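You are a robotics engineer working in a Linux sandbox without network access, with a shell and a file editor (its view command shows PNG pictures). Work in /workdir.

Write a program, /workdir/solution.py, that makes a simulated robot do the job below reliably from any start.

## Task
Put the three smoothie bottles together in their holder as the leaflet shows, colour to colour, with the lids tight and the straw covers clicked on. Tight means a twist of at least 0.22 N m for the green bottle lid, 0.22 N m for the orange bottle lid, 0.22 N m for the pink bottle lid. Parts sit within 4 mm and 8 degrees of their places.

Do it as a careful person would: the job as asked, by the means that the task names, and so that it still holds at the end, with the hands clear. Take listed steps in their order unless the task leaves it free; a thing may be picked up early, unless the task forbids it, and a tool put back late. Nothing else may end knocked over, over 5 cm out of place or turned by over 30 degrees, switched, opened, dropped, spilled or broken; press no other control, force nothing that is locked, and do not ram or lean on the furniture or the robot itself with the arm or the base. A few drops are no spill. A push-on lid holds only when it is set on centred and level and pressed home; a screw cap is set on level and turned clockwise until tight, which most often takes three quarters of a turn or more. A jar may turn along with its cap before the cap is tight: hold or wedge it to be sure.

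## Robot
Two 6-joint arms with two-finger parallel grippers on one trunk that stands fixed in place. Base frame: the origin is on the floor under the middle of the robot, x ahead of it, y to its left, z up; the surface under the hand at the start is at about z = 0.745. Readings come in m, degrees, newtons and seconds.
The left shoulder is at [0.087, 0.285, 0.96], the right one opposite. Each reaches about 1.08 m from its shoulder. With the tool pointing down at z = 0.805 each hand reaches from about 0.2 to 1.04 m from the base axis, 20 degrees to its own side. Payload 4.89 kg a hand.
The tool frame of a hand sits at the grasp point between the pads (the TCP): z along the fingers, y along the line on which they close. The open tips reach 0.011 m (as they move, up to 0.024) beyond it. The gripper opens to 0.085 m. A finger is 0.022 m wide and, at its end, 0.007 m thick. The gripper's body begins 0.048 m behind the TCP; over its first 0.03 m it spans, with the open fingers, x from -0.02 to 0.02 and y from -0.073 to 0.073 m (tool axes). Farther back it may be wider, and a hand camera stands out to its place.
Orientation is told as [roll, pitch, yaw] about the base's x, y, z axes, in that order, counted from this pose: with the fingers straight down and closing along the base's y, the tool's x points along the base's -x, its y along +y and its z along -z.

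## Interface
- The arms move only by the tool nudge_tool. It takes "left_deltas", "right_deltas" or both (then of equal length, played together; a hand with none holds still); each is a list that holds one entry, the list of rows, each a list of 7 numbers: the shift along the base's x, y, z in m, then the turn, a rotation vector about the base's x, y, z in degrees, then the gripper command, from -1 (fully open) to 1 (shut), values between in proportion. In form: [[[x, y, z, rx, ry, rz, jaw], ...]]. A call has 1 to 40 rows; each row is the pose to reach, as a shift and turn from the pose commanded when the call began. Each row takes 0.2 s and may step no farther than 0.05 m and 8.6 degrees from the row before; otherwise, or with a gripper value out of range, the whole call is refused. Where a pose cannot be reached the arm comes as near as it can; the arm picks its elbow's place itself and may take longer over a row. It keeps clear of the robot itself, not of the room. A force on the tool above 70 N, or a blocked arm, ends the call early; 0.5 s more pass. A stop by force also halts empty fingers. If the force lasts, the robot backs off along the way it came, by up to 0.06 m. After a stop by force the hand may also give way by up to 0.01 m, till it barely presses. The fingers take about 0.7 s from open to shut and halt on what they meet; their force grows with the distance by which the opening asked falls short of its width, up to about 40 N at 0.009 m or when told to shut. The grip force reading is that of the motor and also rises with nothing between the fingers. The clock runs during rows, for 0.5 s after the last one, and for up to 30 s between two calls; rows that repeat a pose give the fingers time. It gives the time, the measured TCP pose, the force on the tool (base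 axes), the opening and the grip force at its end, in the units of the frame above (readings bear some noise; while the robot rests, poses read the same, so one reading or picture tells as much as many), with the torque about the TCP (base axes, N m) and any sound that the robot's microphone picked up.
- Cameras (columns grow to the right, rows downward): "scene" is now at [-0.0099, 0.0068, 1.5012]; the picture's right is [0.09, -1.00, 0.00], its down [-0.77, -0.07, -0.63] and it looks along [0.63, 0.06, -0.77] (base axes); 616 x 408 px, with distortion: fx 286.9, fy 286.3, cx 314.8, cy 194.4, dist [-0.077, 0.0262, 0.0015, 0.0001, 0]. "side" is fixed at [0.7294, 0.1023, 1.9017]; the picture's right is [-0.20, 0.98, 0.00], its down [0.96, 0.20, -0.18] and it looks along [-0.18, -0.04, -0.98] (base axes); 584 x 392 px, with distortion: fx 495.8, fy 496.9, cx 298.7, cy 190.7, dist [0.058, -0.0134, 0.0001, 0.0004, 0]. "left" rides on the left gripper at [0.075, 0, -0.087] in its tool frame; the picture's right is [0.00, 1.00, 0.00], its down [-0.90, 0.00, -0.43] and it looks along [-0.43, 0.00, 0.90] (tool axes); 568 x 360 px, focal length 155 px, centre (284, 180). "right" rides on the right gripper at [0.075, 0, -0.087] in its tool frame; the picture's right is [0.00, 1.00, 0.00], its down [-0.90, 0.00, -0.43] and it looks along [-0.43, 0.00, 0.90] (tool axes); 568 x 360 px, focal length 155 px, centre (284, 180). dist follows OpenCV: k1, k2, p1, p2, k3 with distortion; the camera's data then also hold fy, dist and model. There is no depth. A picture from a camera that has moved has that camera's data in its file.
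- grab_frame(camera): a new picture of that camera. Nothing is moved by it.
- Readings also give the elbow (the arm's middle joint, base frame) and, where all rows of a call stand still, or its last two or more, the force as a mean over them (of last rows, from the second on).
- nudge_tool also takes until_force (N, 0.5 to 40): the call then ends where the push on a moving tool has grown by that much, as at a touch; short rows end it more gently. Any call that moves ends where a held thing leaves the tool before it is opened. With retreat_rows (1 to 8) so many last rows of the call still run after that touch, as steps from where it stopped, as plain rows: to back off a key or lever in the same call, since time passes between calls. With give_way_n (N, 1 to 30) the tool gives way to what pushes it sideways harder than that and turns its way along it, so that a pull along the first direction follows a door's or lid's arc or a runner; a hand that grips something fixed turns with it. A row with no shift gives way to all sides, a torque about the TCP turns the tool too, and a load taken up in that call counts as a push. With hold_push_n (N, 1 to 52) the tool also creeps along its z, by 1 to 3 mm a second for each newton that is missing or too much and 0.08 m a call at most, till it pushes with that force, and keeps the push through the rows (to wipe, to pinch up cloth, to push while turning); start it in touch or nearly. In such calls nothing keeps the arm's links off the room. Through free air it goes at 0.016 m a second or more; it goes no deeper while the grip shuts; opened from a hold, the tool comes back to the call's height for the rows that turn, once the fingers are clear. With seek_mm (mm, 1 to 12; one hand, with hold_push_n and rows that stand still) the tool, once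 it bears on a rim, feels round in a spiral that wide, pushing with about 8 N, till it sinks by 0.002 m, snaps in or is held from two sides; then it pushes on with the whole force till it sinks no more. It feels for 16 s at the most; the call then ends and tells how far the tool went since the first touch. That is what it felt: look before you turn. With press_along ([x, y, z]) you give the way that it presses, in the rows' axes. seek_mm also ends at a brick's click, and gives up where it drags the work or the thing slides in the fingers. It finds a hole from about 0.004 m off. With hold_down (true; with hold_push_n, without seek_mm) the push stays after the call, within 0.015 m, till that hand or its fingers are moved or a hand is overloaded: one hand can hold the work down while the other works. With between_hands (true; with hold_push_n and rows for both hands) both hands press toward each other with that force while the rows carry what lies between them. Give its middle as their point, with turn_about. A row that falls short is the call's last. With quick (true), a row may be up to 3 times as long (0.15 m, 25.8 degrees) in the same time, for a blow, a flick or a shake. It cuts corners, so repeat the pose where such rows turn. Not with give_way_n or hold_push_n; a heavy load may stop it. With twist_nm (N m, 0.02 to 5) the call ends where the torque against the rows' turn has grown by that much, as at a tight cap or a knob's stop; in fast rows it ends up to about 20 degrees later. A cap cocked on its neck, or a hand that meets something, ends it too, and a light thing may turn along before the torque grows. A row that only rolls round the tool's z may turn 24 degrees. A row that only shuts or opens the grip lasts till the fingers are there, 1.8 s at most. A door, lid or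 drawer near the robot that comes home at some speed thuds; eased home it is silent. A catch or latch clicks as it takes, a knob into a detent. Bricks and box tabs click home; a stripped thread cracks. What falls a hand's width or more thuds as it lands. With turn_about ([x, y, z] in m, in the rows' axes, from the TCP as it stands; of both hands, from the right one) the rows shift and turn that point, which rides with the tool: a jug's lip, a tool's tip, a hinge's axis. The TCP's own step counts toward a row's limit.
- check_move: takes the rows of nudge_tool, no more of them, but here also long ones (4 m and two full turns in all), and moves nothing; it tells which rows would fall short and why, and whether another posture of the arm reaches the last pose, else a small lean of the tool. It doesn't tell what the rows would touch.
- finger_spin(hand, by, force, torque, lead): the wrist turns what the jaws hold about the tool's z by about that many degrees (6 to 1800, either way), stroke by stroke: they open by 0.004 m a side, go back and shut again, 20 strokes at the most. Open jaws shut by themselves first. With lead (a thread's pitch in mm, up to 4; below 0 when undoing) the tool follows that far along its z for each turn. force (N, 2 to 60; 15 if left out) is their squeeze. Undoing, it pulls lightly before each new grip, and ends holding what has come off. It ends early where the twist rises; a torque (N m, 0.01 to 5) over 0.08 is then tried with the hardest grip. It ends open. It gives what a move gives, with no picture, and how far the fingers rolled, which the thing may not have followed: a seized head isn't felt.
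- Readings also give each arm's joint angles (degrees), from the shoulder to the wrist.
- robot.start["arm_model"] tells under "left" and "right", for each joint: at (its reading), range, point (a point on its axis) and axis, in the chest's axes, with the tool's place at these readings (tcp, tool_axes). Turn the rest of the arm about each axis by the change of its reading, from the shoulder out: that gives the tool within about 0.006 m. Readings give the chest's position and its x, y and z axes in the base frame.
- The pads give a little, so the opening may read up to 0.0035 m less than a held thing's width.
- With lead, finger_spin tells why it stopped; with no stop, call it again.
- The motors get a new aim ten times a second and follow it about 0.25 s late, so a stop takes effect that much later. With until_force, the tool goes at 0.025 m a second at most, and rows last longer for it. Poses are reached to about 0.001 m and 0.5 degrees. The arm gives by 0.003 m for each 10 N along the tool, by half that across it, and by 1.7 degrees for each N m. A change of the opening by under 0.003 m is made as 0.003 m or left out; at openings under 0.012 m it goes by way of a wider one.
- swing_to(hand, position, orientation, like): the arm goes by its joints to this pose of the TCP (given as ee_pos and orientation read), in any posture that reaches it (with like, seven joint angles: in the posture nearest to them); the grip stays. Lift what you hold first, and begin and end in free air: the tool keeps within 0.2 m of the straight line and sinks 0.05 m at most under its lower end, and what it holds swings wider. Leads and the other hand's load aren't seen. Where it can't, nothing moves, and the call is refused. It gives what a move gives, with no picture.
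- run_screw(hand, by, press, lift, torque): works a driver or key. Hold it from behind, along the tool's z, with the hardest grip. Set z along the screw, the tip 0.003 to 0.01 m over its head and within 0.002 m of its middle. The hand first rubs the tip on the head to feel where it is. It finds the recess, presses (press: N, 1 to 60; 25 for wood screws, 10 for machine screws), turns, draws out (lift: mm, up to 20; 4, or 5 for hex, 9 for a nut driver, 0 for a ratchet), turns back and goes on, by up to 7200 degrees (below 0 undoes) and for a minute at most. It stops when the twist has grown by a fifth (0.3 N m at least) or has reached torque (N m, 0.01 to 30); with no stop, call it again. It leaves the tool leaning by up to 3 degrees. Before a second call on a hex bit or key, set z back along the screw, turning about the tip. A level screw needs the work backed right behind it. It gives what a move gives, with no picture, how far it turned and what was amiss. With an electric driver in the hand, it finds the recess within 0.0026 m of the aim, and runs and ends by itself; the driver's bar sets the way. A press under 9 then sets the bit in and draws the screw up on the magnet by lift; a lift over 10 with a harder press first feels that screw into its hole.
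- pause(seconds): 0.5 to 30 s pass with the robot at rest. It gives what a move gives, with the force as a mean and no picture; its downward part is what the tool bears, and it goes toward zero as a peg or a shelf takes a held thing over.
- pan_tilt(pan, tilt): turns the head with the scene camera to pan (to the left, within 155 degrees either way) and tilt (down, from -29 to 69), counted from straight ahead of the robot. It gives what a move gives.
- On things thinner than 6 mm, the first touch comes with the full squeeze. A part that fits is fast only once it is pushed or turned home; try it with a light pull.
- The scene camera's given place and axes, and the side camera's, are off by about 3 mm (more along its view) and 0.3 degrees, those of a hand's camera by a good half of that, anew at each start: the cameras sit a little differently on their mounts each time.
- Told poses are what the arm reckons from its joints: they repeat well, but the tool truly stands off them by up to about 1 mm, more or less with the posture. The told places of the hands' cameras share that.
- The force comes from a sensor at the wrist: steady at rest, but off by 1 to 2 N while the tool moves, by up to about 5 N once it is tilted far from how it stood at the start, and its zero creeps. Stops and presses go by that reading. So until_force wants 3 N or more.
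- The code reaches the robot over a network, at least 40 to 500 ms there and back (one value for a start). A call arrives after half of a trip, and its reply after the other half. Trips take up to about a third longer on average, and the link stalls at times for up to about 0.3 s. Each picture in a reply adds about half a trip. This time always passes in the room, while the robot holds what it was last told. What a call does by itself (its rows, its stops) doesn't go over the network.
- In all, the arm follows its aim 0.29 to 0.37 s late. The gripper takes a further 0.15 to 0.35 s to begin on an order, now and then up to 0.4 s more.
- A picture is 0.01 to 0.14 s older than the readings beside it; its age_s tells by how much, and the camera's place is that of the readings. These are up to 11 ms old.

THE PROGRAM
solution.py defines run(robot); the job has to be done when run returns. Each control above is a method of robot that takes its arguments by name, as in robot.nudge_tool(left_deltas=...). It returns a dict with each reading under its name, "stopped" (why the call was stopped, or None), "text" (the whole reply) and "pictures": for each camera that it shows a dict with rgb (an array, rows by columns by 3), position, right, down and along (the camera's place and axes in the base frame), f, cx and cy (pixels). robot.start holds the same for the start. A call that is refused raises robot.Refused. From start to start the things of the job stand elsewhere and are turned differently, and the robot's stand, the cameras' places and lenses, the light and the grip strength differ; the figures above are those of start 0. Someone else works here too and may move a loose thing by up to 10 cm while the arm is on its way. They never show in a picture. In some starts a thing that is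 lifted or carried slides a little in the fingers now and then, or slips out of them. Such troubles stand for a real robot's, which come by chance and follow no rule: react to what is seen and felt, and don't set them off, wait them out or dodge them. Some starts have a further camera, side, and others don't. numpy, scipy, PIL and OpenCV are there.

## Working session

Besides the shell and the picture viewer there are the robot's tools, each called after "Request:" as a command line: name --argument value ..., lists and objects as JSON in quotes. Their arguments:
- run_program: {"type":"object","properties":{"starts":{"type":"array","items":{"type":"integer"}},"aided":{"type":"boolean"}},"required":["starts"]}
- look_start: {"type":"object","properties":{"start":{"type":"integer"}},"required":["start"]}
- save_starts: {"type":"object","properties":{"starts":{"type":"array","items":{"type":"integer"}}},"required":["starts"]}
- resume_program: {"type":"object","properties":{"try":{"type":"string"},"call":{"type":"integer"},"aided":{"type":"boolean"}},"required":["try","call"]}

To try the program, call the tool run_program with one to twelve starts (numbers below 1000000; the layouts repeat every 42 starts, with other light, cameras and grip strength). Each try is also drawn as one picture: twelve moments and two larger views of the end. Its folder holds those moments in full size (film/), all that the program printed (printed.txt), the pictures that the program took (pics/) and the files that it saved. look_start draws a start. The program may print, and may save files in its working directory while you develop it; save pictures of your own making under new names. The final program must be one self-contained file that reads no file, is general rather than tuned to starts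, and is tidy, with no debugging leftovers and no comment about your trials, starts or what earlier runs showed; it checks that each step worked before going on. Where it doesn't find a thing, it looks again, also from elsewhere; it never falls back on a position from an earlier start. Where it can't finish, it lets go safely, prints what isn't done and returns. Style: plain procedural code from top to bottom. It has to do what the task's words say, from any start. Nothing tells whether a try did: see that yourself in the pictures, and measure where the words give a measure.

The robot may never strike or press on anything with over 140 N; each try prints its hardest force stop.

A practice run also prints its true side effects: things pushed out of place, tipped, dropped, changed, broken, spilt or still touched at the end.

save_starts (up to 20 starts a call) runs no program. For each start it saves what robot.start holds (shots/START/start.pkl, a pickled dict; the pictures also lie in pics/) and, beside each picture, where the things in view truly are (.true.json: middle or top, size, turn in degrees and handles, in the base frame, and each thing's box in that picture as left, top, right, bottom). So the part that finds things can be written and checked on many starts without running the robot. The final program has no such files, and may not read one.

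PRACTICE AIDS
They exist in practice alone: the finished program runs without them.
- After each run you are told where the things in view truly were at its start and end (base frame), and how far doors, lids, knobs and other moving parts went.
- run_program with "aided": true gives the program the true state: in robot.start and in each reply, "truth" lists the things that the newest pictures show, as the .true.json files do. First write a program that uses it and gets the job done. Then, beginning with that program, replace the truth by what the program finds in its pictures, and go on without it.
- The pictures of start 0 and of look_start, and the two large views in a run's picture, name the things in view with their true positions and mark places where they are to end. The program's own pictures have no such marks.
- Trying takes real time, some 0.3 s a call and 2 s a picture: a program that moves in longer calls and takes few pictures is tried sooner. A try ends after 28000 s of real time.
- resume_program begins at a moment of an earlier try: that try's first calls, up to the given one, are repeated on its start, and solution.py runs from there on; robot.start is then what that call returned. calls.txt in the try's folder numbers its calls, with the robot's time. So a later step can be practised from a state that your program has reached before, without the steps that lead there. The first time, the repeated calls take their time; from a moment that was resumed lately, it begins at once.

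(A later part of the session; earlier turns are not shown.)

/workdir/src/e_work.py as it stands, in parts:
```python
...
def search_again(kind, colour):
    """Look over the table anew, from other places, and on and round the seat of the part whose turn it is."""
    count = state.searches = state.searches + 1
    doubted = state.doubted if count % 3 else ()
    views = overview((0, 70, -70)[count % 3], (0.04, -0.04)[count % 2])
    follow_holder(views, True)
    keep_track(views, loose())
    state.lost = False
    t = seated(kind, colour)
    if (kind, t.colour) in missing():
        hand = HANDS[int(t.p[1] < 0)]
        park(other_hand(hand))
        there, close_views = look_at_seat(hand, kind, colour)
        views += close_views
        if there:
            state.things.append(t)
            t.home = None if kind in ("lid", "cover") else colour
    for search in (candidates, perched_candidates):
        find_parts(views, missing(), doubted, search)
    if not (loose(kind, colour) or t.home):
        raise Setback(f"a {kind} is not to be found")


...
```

```bash
cd /workdir && for s in 82 83 84 85 86 87 88 89 90 91 92 93; do echo "== $s"; grep "RELEASE\|SETBACK\|LOST\|found\|Error" runs/021_start$s/log.txt | awk '$1>30' | grep -v "stopped on its way | None" | awk '{ if ($3=="RELEASE") {r=1; print} else if ($3=="LOST" && r) {r=0} else print }' | cut -c1-120 | awk '{k=$0; sub(/^ *[0-9]+ +[0-9.]+ /,"",k); if (k!=p) print $1,k; p=k}' | sed 's/SETBACK advance/!/; s/ | None//; s/candidates//; s/None //'; done; tail -22 runs/021_start86/log.txt
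```

```text
== 82
49 RELEASE bottle [0.6   0.156 0.9  ] 1
74 found strainer [0.598 0.411 0.772] 0 0.63 
74 found strainer [0.682 0.315 0.775] 11 0.53 
259 RELEASE strainer [0.615 0.017 0.947] 0
286 found strainer [ 0.658 -0.038  0.781] 177 0.55 
369 RELEASE lid [0.523 0.163 0.937] 0
398 ! lid green a lid is not to be found
775 RELEASE cover [ 0.74  -0.036  0.845] 88
803 found cover orange [ 0.741 -0.034  0.773] 84 0.64 
842 ! cover orange the cover has slid in the fingers
865 LOST cover [ 0.727 -0.091  0.805]
883 found cover orange [ 0.728 -0.089  0.779] 0 0.59 
920 ! cover pink the cover has slid in the fingers
941 RELEASE cover [ 0.641 -0.031  0.928] 0
970 found cover pink [ 0.64  -0.03   0.779] 0 0.79 
== 83
145 RELEASE strainer [0.637 0.1   0.903] 0
250 found strainer [0.64  0.106 0.775] 10 0.64 perched_
386 RELEASE lid [0.562 0.019 0.946] 0
415 found lid orange [0.561 0.02  0.898] 0 0.62 perched_
554 RELEASE straw [0.564 0.02  1.03 ] 0
626 RELEASE cover [ 0.725 -0.319  0.802] 21
630 ! cover green the right arm fell short of a pose
656 found cover green [ 0.728 -0.317  0.779] 0 0.86 
673 RELEASE cover [ 0.702 -0.189  0.85 ] 0
693 found cover green [ 0.691 -0.234  0.772] 95 0.8 
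751 ! cover orange the cover has slid in the fingers
== 84
48 RELEASE bottle [0.563 0.106 0.903] 0
239 RELEASE strainer [ 0.636 -0.052  0.971] 0
266 found strainer [ 0.638 -0.062  0.777] 164 0.36 
330 RELEASE lid [0.561 0.104 0.945] 0
359 found lid green [0.563 0.106 0.897] 0 0.82 perched_
539 RELEASE straw [0.636 0.083 1.028] 0
567 found straw [0.63  0.157 0.761] 90 0.57 
610 RELEASE straw [0.667 0.006 0.906] 0
638 found straw [0.706 0.019 0.841] 0 0.31 
652 ! straw orange the fingers did not get the straw
== 85
48 RELEASE bottle [0.56  0.206 0.903] 0
151 ! bottle pink the bottle has moved
159 found bottle pink [0.533 0.664 0.773] 89 0.5 
159 ! bottle pink the bottle is not where it was
222 RELEASE strainer [0.63  0.22  0.926] 0
250 found strainer [0.629 0.207 0.772] 0 0.64 
385 RELEASE lid [0.523 0.208 0.937] 0
414 ! lid green a lid is not to be found
737 RELEASE straw [0.673 0.112 0.907] 0
765 found straw [0.684 0.159 0.806] 64 0.51 
808 RELEASE straw [0.662 0.036 0.9  ] 0
836 found straw [0.646 0.104 0.79 ] 70 0.62 
917 RELEASE cover [0.707 0.3   0.896] 84
946 found cover orange [0.708 0.373 0.773] 83 0.62 
== 86
95 RELEASE bottle [0.708 0.159 0.976] 0
122 found bottle orange [0.765 0.126 0.784] 90 0.43 
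295 RELEASE strainer [0.598 0.015 0.93 ] 0
323 found strainer [ 0.664 -0.019  0.777] 79 0.51 
601 RELEASE lid [ 0.522 -0.132  0.95 ] 0
629 ! lid pink a lid is not to be found
856 RELEASE straw [ 0.639 -0.015  0.872] 0
885 found straw [0.66  0.077 0.761] 90 0.58 
899 ! straw green the fingers did not get the straw
TypeError: TypeError: 'int' object is not subscriptable
== 87
48 RELEASE bottle [0.411 0.155 0.903] 0
50 ! bottle green the left arm was stopped on its way | stopped in row 1 (left hand): the held th
51 ! bottle green the left arm fell short of a pose
77 found strainer [0.598 0.305 0.772] 0 0.6 
94 ! bottle orange the bottle has slid in the fingers
233 ! bottle pink the bottle does not go in
308 ! strainer orange the strainer has slid in the fingers
375 RELEASE strainer [0.479 0.271 0.909] 0
402 found strainer [0.515 0.28  0.777] 78 0.4 
512 ! lid orange the left arm was stopped on its way | stopped in row 22 (left hand): the held thi
514 LOST lid [ 0.394 -0.212  0.771]
541 found lid orange [ 0.378 -0.118  0.775] 0 0.66 
558 RELEASE lid [ 0.36  -0.046  0.95 ] 0
587 ! lid orange a lid is not to be found
861 RELEASE straw [ 0.522 -0.007  0.922] 1
888 found straw [0.501 0.031 0.791] 62 0.63 
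905 RELEASE straw [ 0.503 -0.025  0.981] 69
932 found straw [ 0.486 -0.05   0.761] 90 0.53 
1028 RELEASE cover [ 0.619 -0.174  0.833] 60
1056 found cover pink [ 0.943 -0.587  0.759] 89 0.82 
1071 RELEASE cover [ 0.906 -0.58   0.833] 90
1100 found cover pink [ 0.903 -0.579  0.759] 89 0.75 
== 88
45 ! bottle green the left arm was stopped on its way | stopped in row 6 (left hand): the held th
85 ! bottle green the bottle has slid in the fingers
86 RELEASE bottle [0.554 0.178 0.89 ] 0
114 found bottle green [0.55  0.177 0.819] 0 0.38 
233 RELEASE strainer [0.536 0.145 0.902] 0
261 found strainer [0.539 0.145 0.776] 18 0.61 perched_
277 ! strainer green the left arm was stopped on its way | stopped in row 12 (left hand): the held
279 LOST strainer [0.605 0.247 0.76 ]
306 found strainer [0.639 0.263 0.776] 80 0.41 
416 ! strainer green the left arm was stopped on its way | stopped in row 18 (left hand): the held
416 LOST strainer [0.535 0.149 0.898]
442 found strainer [0.581 0.202 0.777] 76 0.4 
524 RELEASE lid [ 0.37  -0.176  0.812] 0
553 found lid green [ 0.371 -0.176  0.775] 0 0.61 
758 RELEASE straw [0.535 0.176 1.027] 0
786 found straw [0.57  0.14  0.761] 90 0.71 
802 RELEASE straw [0.588 0.163 0.974] 85
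830 found straw [0.519 0.194 0.761] 90 0.65 
1001 ! cover orange the cover has slid in the fingers
1023 ! cover orange the left arm was stopped on its way | stopped in row 5 (left hand): the held th
1023 LOST cover [0.582 0.203 0.852]
1049 found cover orange [0.584 0.237 0.771] 91 0.67 
1065 RELEASE cover [0.603 0.264 0.803] 13
1085 found cover orange [0.638 0.235 0.771] 90 0.61 
== 89
47 RELEASE bottle [0.46  0.055 0.902] 0
94 ! bottle orange the bottle has slid in the fingers
239 RELEASE strainer [0.643 0.387 0.817] 0
266 found strainer [0.641 0.388 0.76 ] 0 0.59 
456 RELEASE straw [0.536 0.034 0.902] 0
484 found straw [0.537 0.125 0.761] 90 0.72 
528 RELEASE straw [ 0.461 -0.027  1.029] 0
684 ! cover orange the cover has slid in the fingers
706 RELEASE cover [ 0.536 -0.032  0.957] 0
733 found cover orange [0.564 0.028 0.773] 82 0.58 
749 ! cover pink the right arm was stopped on its way | stopped in row 20 (right hand): the held t
749 LOST cover [ 0.631 -0.232  0.801]
775 found cover pink [ 0.647 -0.204  0.77 ] 90 0.71 
791 RELEASE cover [ 0.634 -0.215  0.795] 90
819 found cover pink [ 0.629 -0.21   0.771] 90 0.75 
== 90
45 RELEASE bottle [0.709 0.15  0.939] 0
73 found bottle green [0.71  0.15  0.819] 0 0.38 
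168 RELEASE strainer [0.559 0.056 0.935] 0
287 RELEASE lid [ 0.568 -0.493  0.802] 168
316 found lid green [ 0.568 -0.496  0.763] 0 0.82 
528 RELEASE straw [0.687 0.028 0.909] 0
597 RELEASE straw [ 0.633 -0.05   0.902] 0
625 found straw [ 0.673 -0.111  0.761] 90 0.62 
716 RELEASE cover [ 0.593 -0.323  0.797] 92
745 found cover green [ 0.703 -0.338  0.771] 89 0.78 
762 RELEASE cover [ 0.69  -0.349  0.804] 12
792 found cover green [ 0.687 -0.366  0.779] 0 0.85 
862 ! cover orange the cover has slid in the fingers
== 91
116 ! bottle orange the bottle has slipped
117 RELEASE bottle [0.744 0.462 0.855] 0
140 found bottle orange [0.742 0.462 0.807] 0 0.45 
247 RELEASE strainer [0.598 0.079 0.947] 0
275 found strainer [0.649 0.043 0.774] 175 0.61 
292 ! strainer orange there is no room to take the strainer
328 ! strainer pink there is no room to take the strainer
382 ! strainer orange there is no room to take the strainer
436 ! strainer pink there is no room to take the strainer
490 ! strainer orange there is no room to take the strainer
544 ! strainer pink there is no room to take the strainer
598 ! strainer orange there is no room to take the strainer
616 ! strainer pink there is no room to take the strainer
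635 RELEASE lid [0.523 0.112 0.937] 0
664 found lid green [0.427 0.115 0.765] 147 0.73 
700 ! lid green the left arm was stopped on its way | stopped in row 14 (left hand): the held thin
702 LOST lid [0.523 0.307 0.77 ]
729 found lid green [0.535 0.49  0.763] 0 0.7 
791 RELEASE straw [0.665 0.081 0.906] 0
819 found straw [0.641 0.156 0.761] 90 0.67 
863 RELEASE cover [ 0.584 -0.398  0.81 ] 0
892 found cover green [ 0.582 -0.398  0.767] 0 0.85 
== 92
46 RELEASE bottle [0.54  0.154 1.038] 0
74 found bottle green [0.546 0.243 0.786] 88 0.46 
272 RELEASE strainer [0.578 0.213 0.947] 0
300 found strainer [0.717 0.261 0.763] 171 0.39 
427 RELEASE lid [ 0.414 -0.335  0.794] 18
617 RELEASE straw [0.588 0.128 0.909] 0
645 found straw [0.532 0.191 0.765] 87 0.4 
688 RELEASE straw [0.582 0.063 0.908] 0
716 found straw [0.627 0.059 0.805] 90 0.52 
847 RELEASE cover [ 0.575 -0.006  0.91 ] 0
876 found cover green [ 0.542 -0.006  0.772] 87 0.79 
956 RELEASE cover [0.618 0.254 0.82 ] 82
984 found cover orange [0.603 0.258 0.772] 95 0.67 
1077 ! cover pink the cover has slid in the fingers
== 93
182 RELEASE strainer [0.533 0.082 0.927] 0
210 found strainer [0.55  0.136 0.787] 166 0.39 
411 RELEASE lid [ 0.417 -0.227  0.95 ] 0
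440 found lid orange [ 0.417 -0.226  0.775] 0 0.67 
451 ! lid orange the lid has moved
459 found lid orange [ 0.397 -0.294  0.775] 0 0.75 
459 ! lid orange the lid is not where it was
599 RELEASE straw [0.533 0.081 0.995] 0
627 found straw [0.541 0.174 0.761] 90 0.69 
643 RELEASE straw [0.504 0.13  0.977] 62
671 found straw [0.627 0.225 0.761] 90 0.68 
788 RELEASE cover [ 0.54  -0.298  0.813] 0
817 found cover green [ 0.539 -0.298  0.779] 0 0.83 
834 RELEASE cover [0.539 0.073 0.942] 0
863 found cover green [0.54  0.073 0.779] 0 0.68 
901 ! cover orange the cover has slid in the fingers
  File "solution.py", line 1757, in advance
    next_step(min(loose(kind, colour), key=lambda t: np.linalg.norm(t.p - seat.p)), colour)
    ~~~~~~~~~^^^^^^^^^^^^^^^^^^^^^^^^^^^^^^^^^^^^^^^^^^^^^^^^^^^^^^^^^^^^^^^^^^^^^^^^^^^^^^
  File "solution.py", line 1698, in next_step
    if not study(hand, t):
           ~~~~~^^^^^^^^^
  File "solution.py", line 1057, in study
    find_parts(views, [(t.kind, t.colour)], [t])
    ~~~~~~~~~~^^^^^^^^^^^^^^^^^^^^^^^^^^^^^^^^^^
  File "solution.py", line 962, in find_parts
    for fit in (straw_candidates(views) if kind == "straw" else search(kind, colour, views))]
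                ^^^^^^^^^^^^^^^^^^^^^^^^^^^^^^^^^^^^^^^^^^^^^^^^^^^^^^^^^^^^^^^^^^^^^^^^^^^
  File "solution.py", line 831, in straw_candidates
    yield refine(t, best_views(t.p, views, 4), (0.002, 0.002, 0), 0)
          ~~~~~~^^^^^^^^^^^^^^^^^^^^^^^^^^^^^^^^^^^^^^^^^^^^^^^^^^^^
  File "solution.py", line 696, in refine
    return judged(moved(t, p, R), views)
  File "solution.py", line 702, in judged
    t.merit, t.share = shown[0] - 0.15 * length[0], shown[0] / max(length[0], 30)
                       ~~~~~^^^
TypeError: 'int' object is not subscriptable
```

```bash
cd /workdir; awk '$1>=608 && $1<=670' runs/021_start84/log.txt | cut -c1-150; python t40.py 021_start84 612 | sed 's/np.float64//g'; awk '$1>=884' runs/021_start86/log.txt | head -12| cut -c1-150; awk '$1>=140 && $1<=275' runs/021_start87/log.txt | cut -c1-150
```

```text
 610 1200.5 RELEASE straw [0.667 0.006 0.906] 0
 612 1203.5 SETBACK advance straw orange the left arm was stopped on its way | None
 612 1203.5 > advance straw orange
 612 1203.5 LOST straw [0.667 0.006 0.905]
 629 1229.9 holder [-1.3 -0.4  0. ] -1.1 0.44
 638 1250.7 holder [1.3 0.4 0. ] -1.1 0.46
 638 1250.7 at seat straw end 4 [ 4.  -0.5  0. ] 0.0 0.06
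 638 1250.7 found straw None [0.706 0.019 0.841] 0 0.31 candidates
 638 1250.7 > advance straw orange
 646 1275.0 studied straw None left 4 [0.7076 0.0214 0.841 ] 0 0.27 dz 4.3
 648 1276.9 before grasp straw [-1.   0.6  0. ] 0.27 lean 0 0.024
 651 1283.2 gripped straw 0.0 35.2 [0.1, 0.8, 1.7]
 652 1284.6 SETBACK advance straw orange the fingers did not get the straw | None
 652 1284.6 > advance straw orange
 661 1299.3 studied straw None left 4 [0.7079 0.0201 0.841 ] 0 0.27 dz 4.0
 663 1301.3 before grasp straw [-0.8  2.5  0. ] 0.3 lean 0 0.024
 666 1307.8 gripped straw 0.0 36.1 [-0.1, 0.9, 0.9]
 667 1309.2 SETBACK advance straw orange the fingers did not get the straw | None
 667 1309.2 > advance straw pink
612 12 [('straw', None)]
 truth {('steel straw', 0.568, 0.104, 0.85, 0), ('steel straw', 0.706, -0.035, 0.841, 0), ('steel straw', 0.667, 0.005, 0.841, 0)}
  <lambda> 8s [(0.695, 0.018, 0.799, 24, (2.18), 25, ''), (0.707, -0.034, 0.841, 0, (1.98), 381, ''), (0.985, 0.019, 0.955, 90, (1.31), 17, ''), (0.761, 0.163, 0.828, 34, (1.08), 49, '')]
 885 1936.4 holder [ 0.8 -1.   0. ] -1.5 0.49
 885 1936.4 at seat straw end 4 [ 4.3 -1.6  0. ] 0.0 0.11
 885 1936.4 found straw None [0.66  0.077 0.761] 90 0.58 candidates
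 885 1936.4 > advance straw green
 893 1967.5 studied straw None left 4 [0.6601 0.0759 0.7644] 92 0.55 dz -1.9
 895 1971.8 before grasp straw [0.3 2.6 0. ] 0.63 lean 28 0.024
 898 1979.2 gripped straw 0.0 21.0 [-0.3, 1.8, 5.5]
 899 1981.2 SETBACK advance straw green the fingers did not get the straw | None
 899 1981.2 > advance straw green
 908 2001.3 studied straw None left 4 [0.6766 0.0928 0.761 ] 90 0.01 dz -3.8
Traceback (most recent call last):
  File "solution.py", line 1855, in run
 140  330.0 gripped bottle 0.054 43.4 [0.7, -0.9, 3.7]
```

```bash
cd /workdir; ls; wc -l src/*
```

```text
base0.py
build.py
col.py
ds.py
ed.py
lg.py
mkresume.py
mont.py
pics
rect.py
runs
shots
solution.py
solution_015.py
solution_018.py
src
src_011
src_012
src_015
src_017
src_018
start0
sv.py
t1.py
t10.py
t11.py
t12.py
t13.py
t14.py
t15.py
t16.py
t17.py
t18.py
t19.py
t2.py
t20.py
t21.py
t22.py
t23.py
t24.py
t25.py
t26.py
t27.py
t28.py
t29.py
t3.py
t30.py
t31.py
t32.py
t33.py
t34.py
t35.py
t36.py
t37.py
t38.py
t39.py
t4.py
t40.py
t5.py
t6.py
t6d.py
t7.py
t8.py
t9.py
t_ik.py
tab.py
v
   162 src/a_head.py
   300 src/b_arm.py
   369 src/c_sight.py
   255 src/d_look.py
    70 src/dev_collect.py
    31 src/dev_log.py
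    22 src/dev_reach.py
    16 src/dev_release.py
     8 src/dev_resume.py
    21 src/dev_straws.py
     1 src/dev_x.py
   718 src/e_work.py
  1973 total
```

```bash
cd /workdir; cat src/a_head.py; cat src/b_arm.py
```

```text
"""Put three smoothie bottles together in their holder, in the leaflet's order.

Bottles, strainers, lids, straws, covers. Each part is found with the hand cameras
by fitting its shape to several pictures, is stood up first if it lies, and is then
taken from above and fitted. Every step is checked by touch and by sight.
Lengths are in metres and angles in degrees, unless a comment says otherwise.
"""
import re
from functools import lru_cache
from itertools import islice, product
from types import SimpleNamespace as Record

import cv2
import numpy as np
from scipy import ndimage
from scipy.spatial.transform import Rotation

HANDS = ("left", "right")
COLOURS = ("green", "orange", "pink")
KINDS = ("bottle", "strainer", "lid", "straw", "cover")
PAINTED = ("bottle", "lid", "cover")
UP = np.array([0.0, 0.0, 1.0])
TOOL_DOWN = np.diag([-1.0, 1.0, -1.0])
FULL_OPEN = 0.085
TABLE_Z = 0.745

# Each kind of thing as rounded boxes about its middle, in mm:
# middle x, y, z, half size x, y, z, and the radius of the upright edges.
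SOLIDS = {
    "bottle": [(0, 0, -12, 27, 27, 50, 8), (0, 0, 50, 22, 22, 12, 22)],
    "strainer": [(0, 0, -4, 17, 17, 11, 17), (0, 0, 11, 21, 21, 4, 21)],
    "lid": [(0, 0, -5.75, 26, 26, 12.25, 26), (0, 0, 12, 9, 9, 6, 9)],
    "straw": [(0, 0, 0, 4, 4, 84, 4)],
    "cover": [(0, 0, 0, 13.5, 13.5, 22, 13.5)],
    "holder": [(0, 0, 0, 39, 124, 25, 0), (0, 0, 20, 31, 160, 8, 15)],
    "stand": [(0, 0, 0, 21, 83, 22.5, 0)],
    "board": [(0, 0, 0, 160, 380, 6, 0)],
    "leaflet": [(0, 0, z, 96 * (0.59 - z / 265), 210, 22, 0) for z in range(-110, 111, 44)],
    "wall": [(0, 0, 0, 1500, 50, 1500, 0)],
    "robot": [(20, 0, 780, 150, 560, 30, 0), (0, 0, 1150, 130, 130, 370, 130)],
}
HEIGHT = {"bottle": 0.124, "strainer": 0.030, "lid": 0.036, "straw": 0.168, "cover": 0.044}
WIDTH = {"bottle": 0.054, "strainer": 0.042, "lid": 0.052, "straw": 0.008, "cover": 0.027}
POCKETS = dict(zip(COLOURS, np.array([(0, 0.085, 0), (0, 0, 0), (0, -0.085, 0)])))
# How high over the table the middle of each part is when it is home, and the faces that it is aimed at.
SEAT = {"bottle": 0.079, "strainer": 0.134, "lid": 0.1475, "straw": 0.105, "cover": 0.176,
        "holder": 0.037, "pocket": 0.062, "neck": 0.141, "flange": 0.149, "straw end": 0.177}
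STRAW_PLACES = np.array([(0, y, 0.0615) for y in (0.055, 0, -0.055)])
CAMERA = np.array([0.075, 0.0, -0.087])

# The arms: first pivot, link lengths and the wrist's offset from the arm's plane.
PIVOT = {"left": np.array([0.06, 0.42, 0.96]), "right": np.array([0.06, -0.42, 0.96])}
SIDE = {"left": 1, "right": -1}
UPPER_ARM, FOREARM, WRIST_OFFSET, WRIST_LINK, TOOL_LENGTH = 0.425, 0.392, 0.134, 0.100, 0.242

RANDOM = np.random.default_rng(0)

state = Record()


class Setback(Exception):
    """A step did not work out."""


# ---------------------------------------------------------------- geometry

def unit(v):
    return v / np.maximum(np.linalg.norm(v, axis=-1, keepdims=True), 1e-12)


def turn(axis, angle):
    return Rotation.from_rotvec(np.asarray(axis, float) * angle, degrees=True).as_matrix()


def turn_vector(R):
    return Rotation.from_matrix(R).as_rotvec(degrees=True)


def angle_between(a, b):
    return float(np.degrees(np.arctan2(np.linalg.norm(np.cross(a, b)), a @ b)))


def level(angle):
    """The level direction with this heading."""
    return np.array([np.cos(np.radians(angle)), np.sin(np.radians(angle)), 0.0])


def heading(v):
    return float(np.degrees(np.arctan2(v[1], v[0])))


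def frame(z, y):
    """Axes with the given z and with y as near as can be to the given one."""
    z = unit(z)
    x = unit(np.cross(y, z))
    return np.column_stack([x, np.cross(z, x), z])


def tool_down(yaw):
    return turn(UP, yaw) @ TOOL_DOWN


def at_height(p, z):
    return np.array([p[0], p[1], z])


def thing(kind, p, R=np.eye(3), colour=None):
    """A thing at a pose. A part that has been fitted gets the colour of its pocket as its home."""
    boxes = np.array(SOLIDS.get(kind, ())) / 1000
    return Record(kind=kind, colour=colour, p=np.array(p, float), R=R, boxes=boxes, home=None)


def moved(t, p, R):
    return Record(**{**vars(t), "p": p, "R": R})


def tilt(t):
    return angle_between(t.R[:, 2], UP)


def distance_to(t, points):
    """Signed distance of points from the surface of a thing."""
    local = (points - t.p) @ t.R
    nearest = np.inf
    for box in t.boxes:
        q = np.abs(local - box[:3]) - box[3:6]
        x, y, z = q[..., 0] + box[6], q[..., 1] + box[6], q[..., 2]
        r = np.hypot(np.maximum(x, 0), np.maximum(y, 0)) + np.minimum(np.maximum(x, y), 0) - box[6]
        d = np.hypot(np.maximum(r, 0), np.maximum(z, 0)) + np.minimum(np.maximum(r, z), 0)
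        nearest = np.minimum(nearest, d)
    return nearest


def surface_points(t):
    """Points on the upright faces of a part, in its own axes."""
    points = []
    for box in t.boxes:
        ring = cross_section(box[3], box[6], 16)
        for z in np.linspace(-box[5], box[5], int(box[5] / 0.006) + 2):
            points.append(np.column_stack([ring, np.full(len(ring), z)]) + box[:3])
    return np.concatenate(points)


def cross_section(half, corner, count):
    """Points round a square with rounded corners, which is a circle if corner equals half."""
    a = np.arange(count) * 2 * np.pi / count
    ray = np.column_stack([np.cos(a), np.sin(a)])
    big, small = np.abs(ray).max(1), np.abs(ray).min(1)
    flat = half - corner
    along = flat * (big + small)
    on_corner = along + np.sqrt(np.maximum(along ** 2 - 2 * flat ** 2 + corner ** 2, 0))
    return ray * np.where(half * small / big <= flat, half / big, on_corner)[:, None]


def lowest_z(t):
    return float((surface_points(t) @ t.R[2]).min() + t.p[2])


def highest_z(t):
    return float((surface_points(t) @ t.R[2]).max() + t.p[2])


# ---------------------------------------------------------------- the arms and the room round them

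def tip_reach(opening):
    """How far the finger tips stand beyond the TCP."""
    return np.sqrt(0.057 ** 2 - (opening / 2 - 0.004) ** 2) - 0.033


def block(xs, ys, zs, radius):
    return np.array([(x, y, z, radius) for x in xs for y in ys for z in zs])


def chain(a, b, count, radius):
    """Spheres from a to b; both may hold many points."""
    s = np.linspace(0, 1, count)[:, None]
    middles = np.asarray(a)[..., None, :] * (1 - s) + np.asarray(b)[..., None, :] * s
    return np.concatenate([middles, np.full(middles.shape[:-1] + (1,), radius)], -1)


def hand_spheres(opening):
    """The gripper with its camera as spheres (x, y, z, radius) in the tool frame."""
    h, tip = opening / 2, tip_reach(opening)
    finger = [block((-0.011, 0, 0.011), (h, h + 0.007), (tip, tip - 0.007), 0),
              block((-0.011, 0, 0.011), (h, h + 0.012), tip - np.array([0.015, 0.025, 0.036]), 0)]
    for x in (-0.006, 0.006):
        finger.append(chain((x, h + 0.018, tip - 0.050), (x, 0.056, tip - 0.100), 5, 0.013))
        finger.append(chain((x, h + 0.011, tip - 0.050), (x, 0.020, -0.085), 4, 0.011))
    finger = np.concatenate(finger)
    return np.concatenate([
        finger, finger * (1, -1, 1, 1),
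        block((-0.010, 0.010), (-0.014, 0, 0.014), (-0.059,), 0.011),
        chain((0, 0, -0.105), (0, 0, -0.205), 6, 0.040),
        block((0.055, 0.070, 0.084), (-0.012, 0.012), (-0.087, -0.108), 0.015),
        block((-0.043,), (-0.012, 0.012), (-0.085, -0.100, -0.116), 0.015)])


def wrist_axes(hand, p, z):
    """The wrist's middle, the arm's forward and sideways directions, and the wrist link's."""
    wrist = p - TOOL_LENGTH * z
    d = wrist - PIVOT[hand]
    span = np.maximum(np.hypot(d[..., 0], d[..., 1]), WRIST_OFFSET)
    a = np.arctan2(d[..., 1], d[..., 0]) + SIDE[hand] * np.arcsin(WRIST_OFFSET / span)
    ahead = np.stack([np.cos(a), np.sin(a), 0 * a], -1)
    across = np.cross(UP, ahead)
    return wrist, ahead, across, unit(np.cross(z, across))


def wrist_roll(hand, p, R):
    """The last joint's angle, counted clockwise as seen from behind the tool."""
    link = wrist_axes(hand, p, R[..., 2])[3]
    return np.degrees(np.arctan2((link * R[..., 1]).sum(-1), -(link * R[..., 0]).sum(-1)))


def rolled_frame(hand, p, z, roll):
    """The tool's axes for a given direction of the fingers and angle of the last joint."""
    link = wrist_axes(hand, p, z)[3]
    a = np.radians(roll)[..., None]
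    x = -(link * np.cos(a) + np.cross(z, link) * np.sin(a))
    return np.stack([x, np.cross(z, x), z], -1)


def arm_spheres(hand, p, R):
    """For each tool pose: wrist and forearm as spheres, the rest of the arm, and whether it gets there easily."""
    wrist, ahead, across, link = wrist_axes(hand, p, R[..., 2])
    knuckle = wrist - WRIST_LINK * link
    d = knuckle - PIVOT[hand]
    out, rise = (d * ahead).sum(-1), d[..., 2]
    cosine = (out ** 2 + rise ** 2 - UPPER_ARM ** 2 - FOREARM ** 2) / (2 * UPPER_ARM * FOREARM)
    bend = np.arccos(np.clip(cosine, -1, 1))
    lean = np.arctan2(out, rise) - np.arctan2(FOREARM * np.sin(bend), UPPER_ARM + FOREARM * np.cos(bend))
    elbow = PIVOT[hand] + UPPER_ARM * (np.sin(lean)[..., None] * ahead + np.cos(lean)[..., None] * UP)
    pivot, outward = PIVOT[hand] + 0 * elbow, SIDE[hand] * across
    flex = np.degrees(lean + bend + np.arctan2(link[..., 2], (link * ahead).sum(-1)))
    easy = ((bend > np.radians(20)) & (bend < np.radians(157)) & (flex > -20) & (flex < 250)
            & (out > 0.07) & (np.abs((R[..., 2] * across).sum(-1)) < 0.9)
            & (np.abs(wrist_roll(hand, p, R)) < 171))
    lower = [chain(wrist, wrist - 0.02 * R[..., 2], 2, 0.055),
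             chain(wrist, knuckle - 0.02 * link, 4, 0.055),
             chain(knuckle, knuckle + 0.147 * outward, 4, 0.055),
             chain(knuckle + 0.127 * outward, elbow, 7, 0.058)]
    upper = [chain(pivot - 0.16 * UP, pivot + 0.02 * UP, 5, 0.065),
             chain(pivot, pivot - 0.16 * outward, 4, 0.062),
             chain(pivot - 0.138 * outward, elbow - 0.138 * outward, 11, 0.058)]
    return np.concatenate(lower, -2), np.concatenate(upper, -2), easy


def sphere_gap(a, b):
    between = np.linalg.norm(a[..., None, :3] - b[..., None, :, :3], axis=-1)
    return (between - a[..., None, 3] - b[..., None, :, 3]).min()


def robot_gap(hand, gripper, lower, upper):
    """How much farther than it has to a moving arm stays from its own shoulder and from the other arm."""
    other = other_hand(hand)
    q, Q = state.aim[other]
    idle = np.concatenate([*arm_spheres(other, q, Q)[:2], chain(q, q - 0.2 * Q[:, 2], 4, 0.1)])
    gap = 0.05
    for spheres, others in ((gripper, upper), (np.concatenate([gripper, lower], 1), idle)):
        if sphere_gap(spheres[:, ::8], others) < 0.25:
            gap = min(gap, sphere_gap(spheres, others) - state.caution)
    return gap


def clearance(hand, path, opening, load=None, skip=()):
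    """The least gap between the room and the arm with its load, along a path of tool poses."""
    p, R = path
    lower, upper, easy = arm_spheres(hand, p, R)
    if not easy.all():
        return -1.0
    own = hand_spheres(opening)
    if load is not None:
        points = surface_points(load) @ load.R.T + load.p
        own = np.concatenate([own, np.column_stack([points, np.zeros(len(points))])])
    placed = np.dstack([own[:, :3] @ R.swapaxes(1, 2) + p[:, None], np.tile(own[:, 3], (len(p), 1))])
    spheres = np.concatenate([placed, lower], 1).reshape(-1, 4)
    middles, radii = spheres[:, :3], spheres[:, 3]
    gap = min(0.05, (middles[:, 2] - radii).min() - TABLE_Z)
    for t in state.things:
        if gap < -0.002:
            return gap
        if any(t is other for other in skip):
            continue
        extent = np.abs(t.R) @ (np.abs(t.boxes[:, :3]) + t.boxes[:, 3:6]).max(0) + gap
        near = middles[:, 2] - radii < t.p[2] + extent[2]
        for axis in (0, 1):
            near &= np.abs(middles[:, axis] - t.p[axis]) - radii < extent[axis]
        if near.any():
            gap = min(gap, (distance_to(t, middles[near]) - radii[near]).min())
    return min(gap, robot_gap(hand, placed[:, own[:, 3] > 0.012], lower, upper))


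def single(p, R):
    return p[None], R[None]


def stretch(hand, start, end, step=0.04):
    """Tool poses along a straight line, in steps that one row may take; the start is left out."""
    (p0, R0), (p1, R1) = start, end
    roll0, roll1 = wrist_roll(hand, p0, R0), wrist_roll(hand, p1, R1)
    count = max(1, int(np.ceil(np.linalg.norm(p1 - p0) / step)))
    while True:
        s = np.linspace(0, 1, count + 1)[:, None]
        p = p0 + s * (p1 - p0)
        R = rolled_frame(hand, p, unit(R0[:, 2] + s * (R1[:, 2] - R0[:, 2])), roll0 + s[:, 0] * (roll1 - roll0))
        widest = np.linalg.norm(turn_vector(R[1:] @ R[:-1].swapaxes(1, 2)), axis=1).max()
        if widest <= 8.0 or count > 200:
            return p[1:], R[1:]
        count = max(count + 1, int(count * widest / 8.0))


def through(hand, poses, step=0.04):
    """The path through several poses, dwelling on each so that no corner is cut."""
    ps, Rs = [], []
    for start, end in zip(poses, poses[1:]):
        if np.linalg.norm(end[0] - start[0]) > 1e-6 or not np.allclose(end[1], start[1]):
            p, R = stretch(hand, start, end, step)
            ps += [p, p[-1:]]
            Rs += [R, R[-1:]]
    return (np.concatenate(ps), np.concatenate(Rs)) if ps else single(*poses[-1])


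def route(hand, start, end, opening, load=None, skip=()):
    """Poses that lead from start to end clear of everything: straight, or else up and over."""
    ends = [clearance(hand, single(*pose), opening, load, skip) for pose in (start, end)]
    if ends[1] < 0:
        return None

    def clear(a, b, wanted):
        return clearance(hand, stretch(hand, a, b, 0.015), opening, load, skip) >= wanted

    ample = 0.018 if load is None else 0.04 if load.kind == "bottle" else 0.028
    if np.linalg.norm(end[0] - start[0]) < 0.25 and clear(start, end, 0.018):
        return [start, end]
    middle = np.array([0.45, (start[0][1] + end[0][1]) / 2, 0])
    inward = unit((PIVOT[hand] - start[0]) * (1, 1, 0))
    for wanted, way_up, detour in product((ample, 0.65 * ample), (UP, UP + 0.7 * inward), (False, True)):
        for z in np.arange(min(start[0][2], end[0][2]), 1.19, 0.025):
            above = [(p + max(z - p[2], 0) * way, R) for (p, R), way in ((start, way_up), (end, UP))]
            if detour:
                roll = (wrist_roll(hand, *start) + wrist_roll(hand, *end)) / 2
                above.insert(1, (at_height(middle, z), rolled_frame(hand, middle, -UP, roll)))
            if (all(clear(a, b, wanted) for a, b in zip(above, above[1:]))
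                    and (ends[0] < 0 or clear(start, above[0], min(ends[0], 0.006) - 0.003))
                    and clear(above[-1], end, min(ends[1], 0.006) - 0.003)):
                return [start, *above, end]
    return None


# ---------------------------------------------------------------- moving

def other_hand(hand):
    return HANDS[1 - HANDS.index(hand)]


def reading(hand, name):
    return state.reply[f"{hand}_{name}"]


def tool_pose(hand):
    R = Rotation.from_euler("xyz", reading(hand, "orientation"), degrees=True).as_matrix()
    return np.array(reading(hand, "ee_pos")), R @ TOOL_DOWN


def send(hand, rows, **options):
    """One call of nudge_tool; rows hold the shift and the turn. Tells whether it was stopped."""
    jaw = float(np.clip(1 - 2 * state.jaw[hand] / FULL_OPEN, -1, 1))
    rows = [[*map(float, row), jaw] for row in rows]
    try:
        state.reply = state.robot.nudge_tool(**{f"{hand}_deltas": [rows]}, **options)
    except state.robot.Refused as refusal:
        raise Setback(f"a move was refused: {refusal}")
    state.clicked |= any(line.startswith("heard") and ("snap" in line or "click" in line)
                         for line in state.reply["text"].splitlines())
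    return bool(state.reply["stopped"])


def back_out(hand, p, R):
    """If the arm would not take one of these poses, go some way back from there and be more careful."""
    short = re.search(r"out of reach.*?row (\d+)", state.reply["text"])
    if short:
        q, Q = tool_pose(hand)
        send(hand, np.column_stack([p - q, turn_vector(R @ Q.T)])[:int(short[1])][::-1][:8])
        state.caution = min(state.caution + 0.01, 0.05)
    state.aim[hand] = tool_pose(hand)


def follow(hand, path, **options):
    """Run along a path of tool poses. Tells whether the arm was stopped on the way."""
    p, R = path
    while len(p):
        p0, R0 = state.aim[hand]
        turns = turn_vector(R @ R0.T)
        steps = np.linalg.norm(np.diff(turns, axis=0), axis=1)
        count = min(40, 1 + int(np.argmax(np.append(steps > 8.5, True))))
        stopped = send(hand, np.column_stack([p - p0, turns])[:count], **options)
        q, Q = tool_pose(hand)
        miss, twist = q - p[count - 1], turn_vector(Q @ R[count - 1].T)
        if stopped:
            state.aim[hand] = q, Q
            return True
        if np.linalg.norm(miss) > 0.004 or np.linalg.norm(twist) > 3:
            back_out(hand, np.concatenate([[p0], p]), np.concatenate([[R0], R]))
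            raise Setback(f"the {hand} arm fell short of a pose")
        state.aim[hand] = p[count - 1] + 0.3 * miss, turn(twist, 0.3) @ R[count - 1]
        p, R = p[count:], R[count:]
    return False


def go_straight(hand, p, R=None, step=0.04, **options):
    end = p, state.aim[hand][1] if R is None else R
    return follow(hand, through(hand, [state.aim[hand], end], step), **options)


def way_to(hand, p, R):
    load = state.load[hand]
    return route(hand, state.aim[hand], (p, R), load.width if load else state.jaw[hand], load)


def travel(hand, p, R):
    """Go to a pose through free air, with whatever the hand holds."""
    poses = way_to(hand, p, R)
    if poses is None:
        raise Setback(f"the {hand} arm has no free way")
    if follow(hand, through(hand, poses)):
        state.lost = True
        raise Setback(f"the {hand} arm was stopped on its way")


def rise(hand, height, way=UP):
    """Go straight up. This also takes out any strain that a touch has left in the arm."""
    steps = np.linspace(0, height, int(height / 0.04) + 2)[1:]
    stopped = send(hand, [(*(step * way), 0, 0, 0) for step in (*steps, height)])
    state.aim[hand] = tool_pose(hand)
    if stopped:
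        raise Setback(f"the {hand} hand was stopped while it rose")


def set_jaws(hand, opening):
    state.jaw[hand] = opening
    send(hand, [np.zeros(6)])


def park(hand):
    """Take an arm out of the other's way."""
    spot = np.array([0.42, SIDE[hand] * 0.52, 1.10])
    if np.linalg.norm(state.aim[hand][0] - spot) > 0.02:
        roll = np.clip(wrist_roll(hand, *state.aim[hand]), -90, 90)
        travel(hand, spot, rolled_frame(hand, spot, -UP, roll))


def wake(robot):
    state.robot, state.reply = robot, robot.start
    state.aim = {hand: tool_pose(hand) for hand in HANDS}
    state.jaw = {hand: FULL_OPEN for hand in HANDS}
    state.load = {hand: None for hand in HANDS}
    state.camera_shift = {hand: np.zeros(3) for hand in HANDS}
    state.table = (0.4, -0.6), (0.9, 0.6)
    state.wood = {hand: np.array([0.35, 0.45]) for hand in HANDS}
    state.things, state.doubted, state.searches, state.strictness = [], [], 0, 1.0
    state.lost = state.clicked = False
    state.caution = 0.025
```

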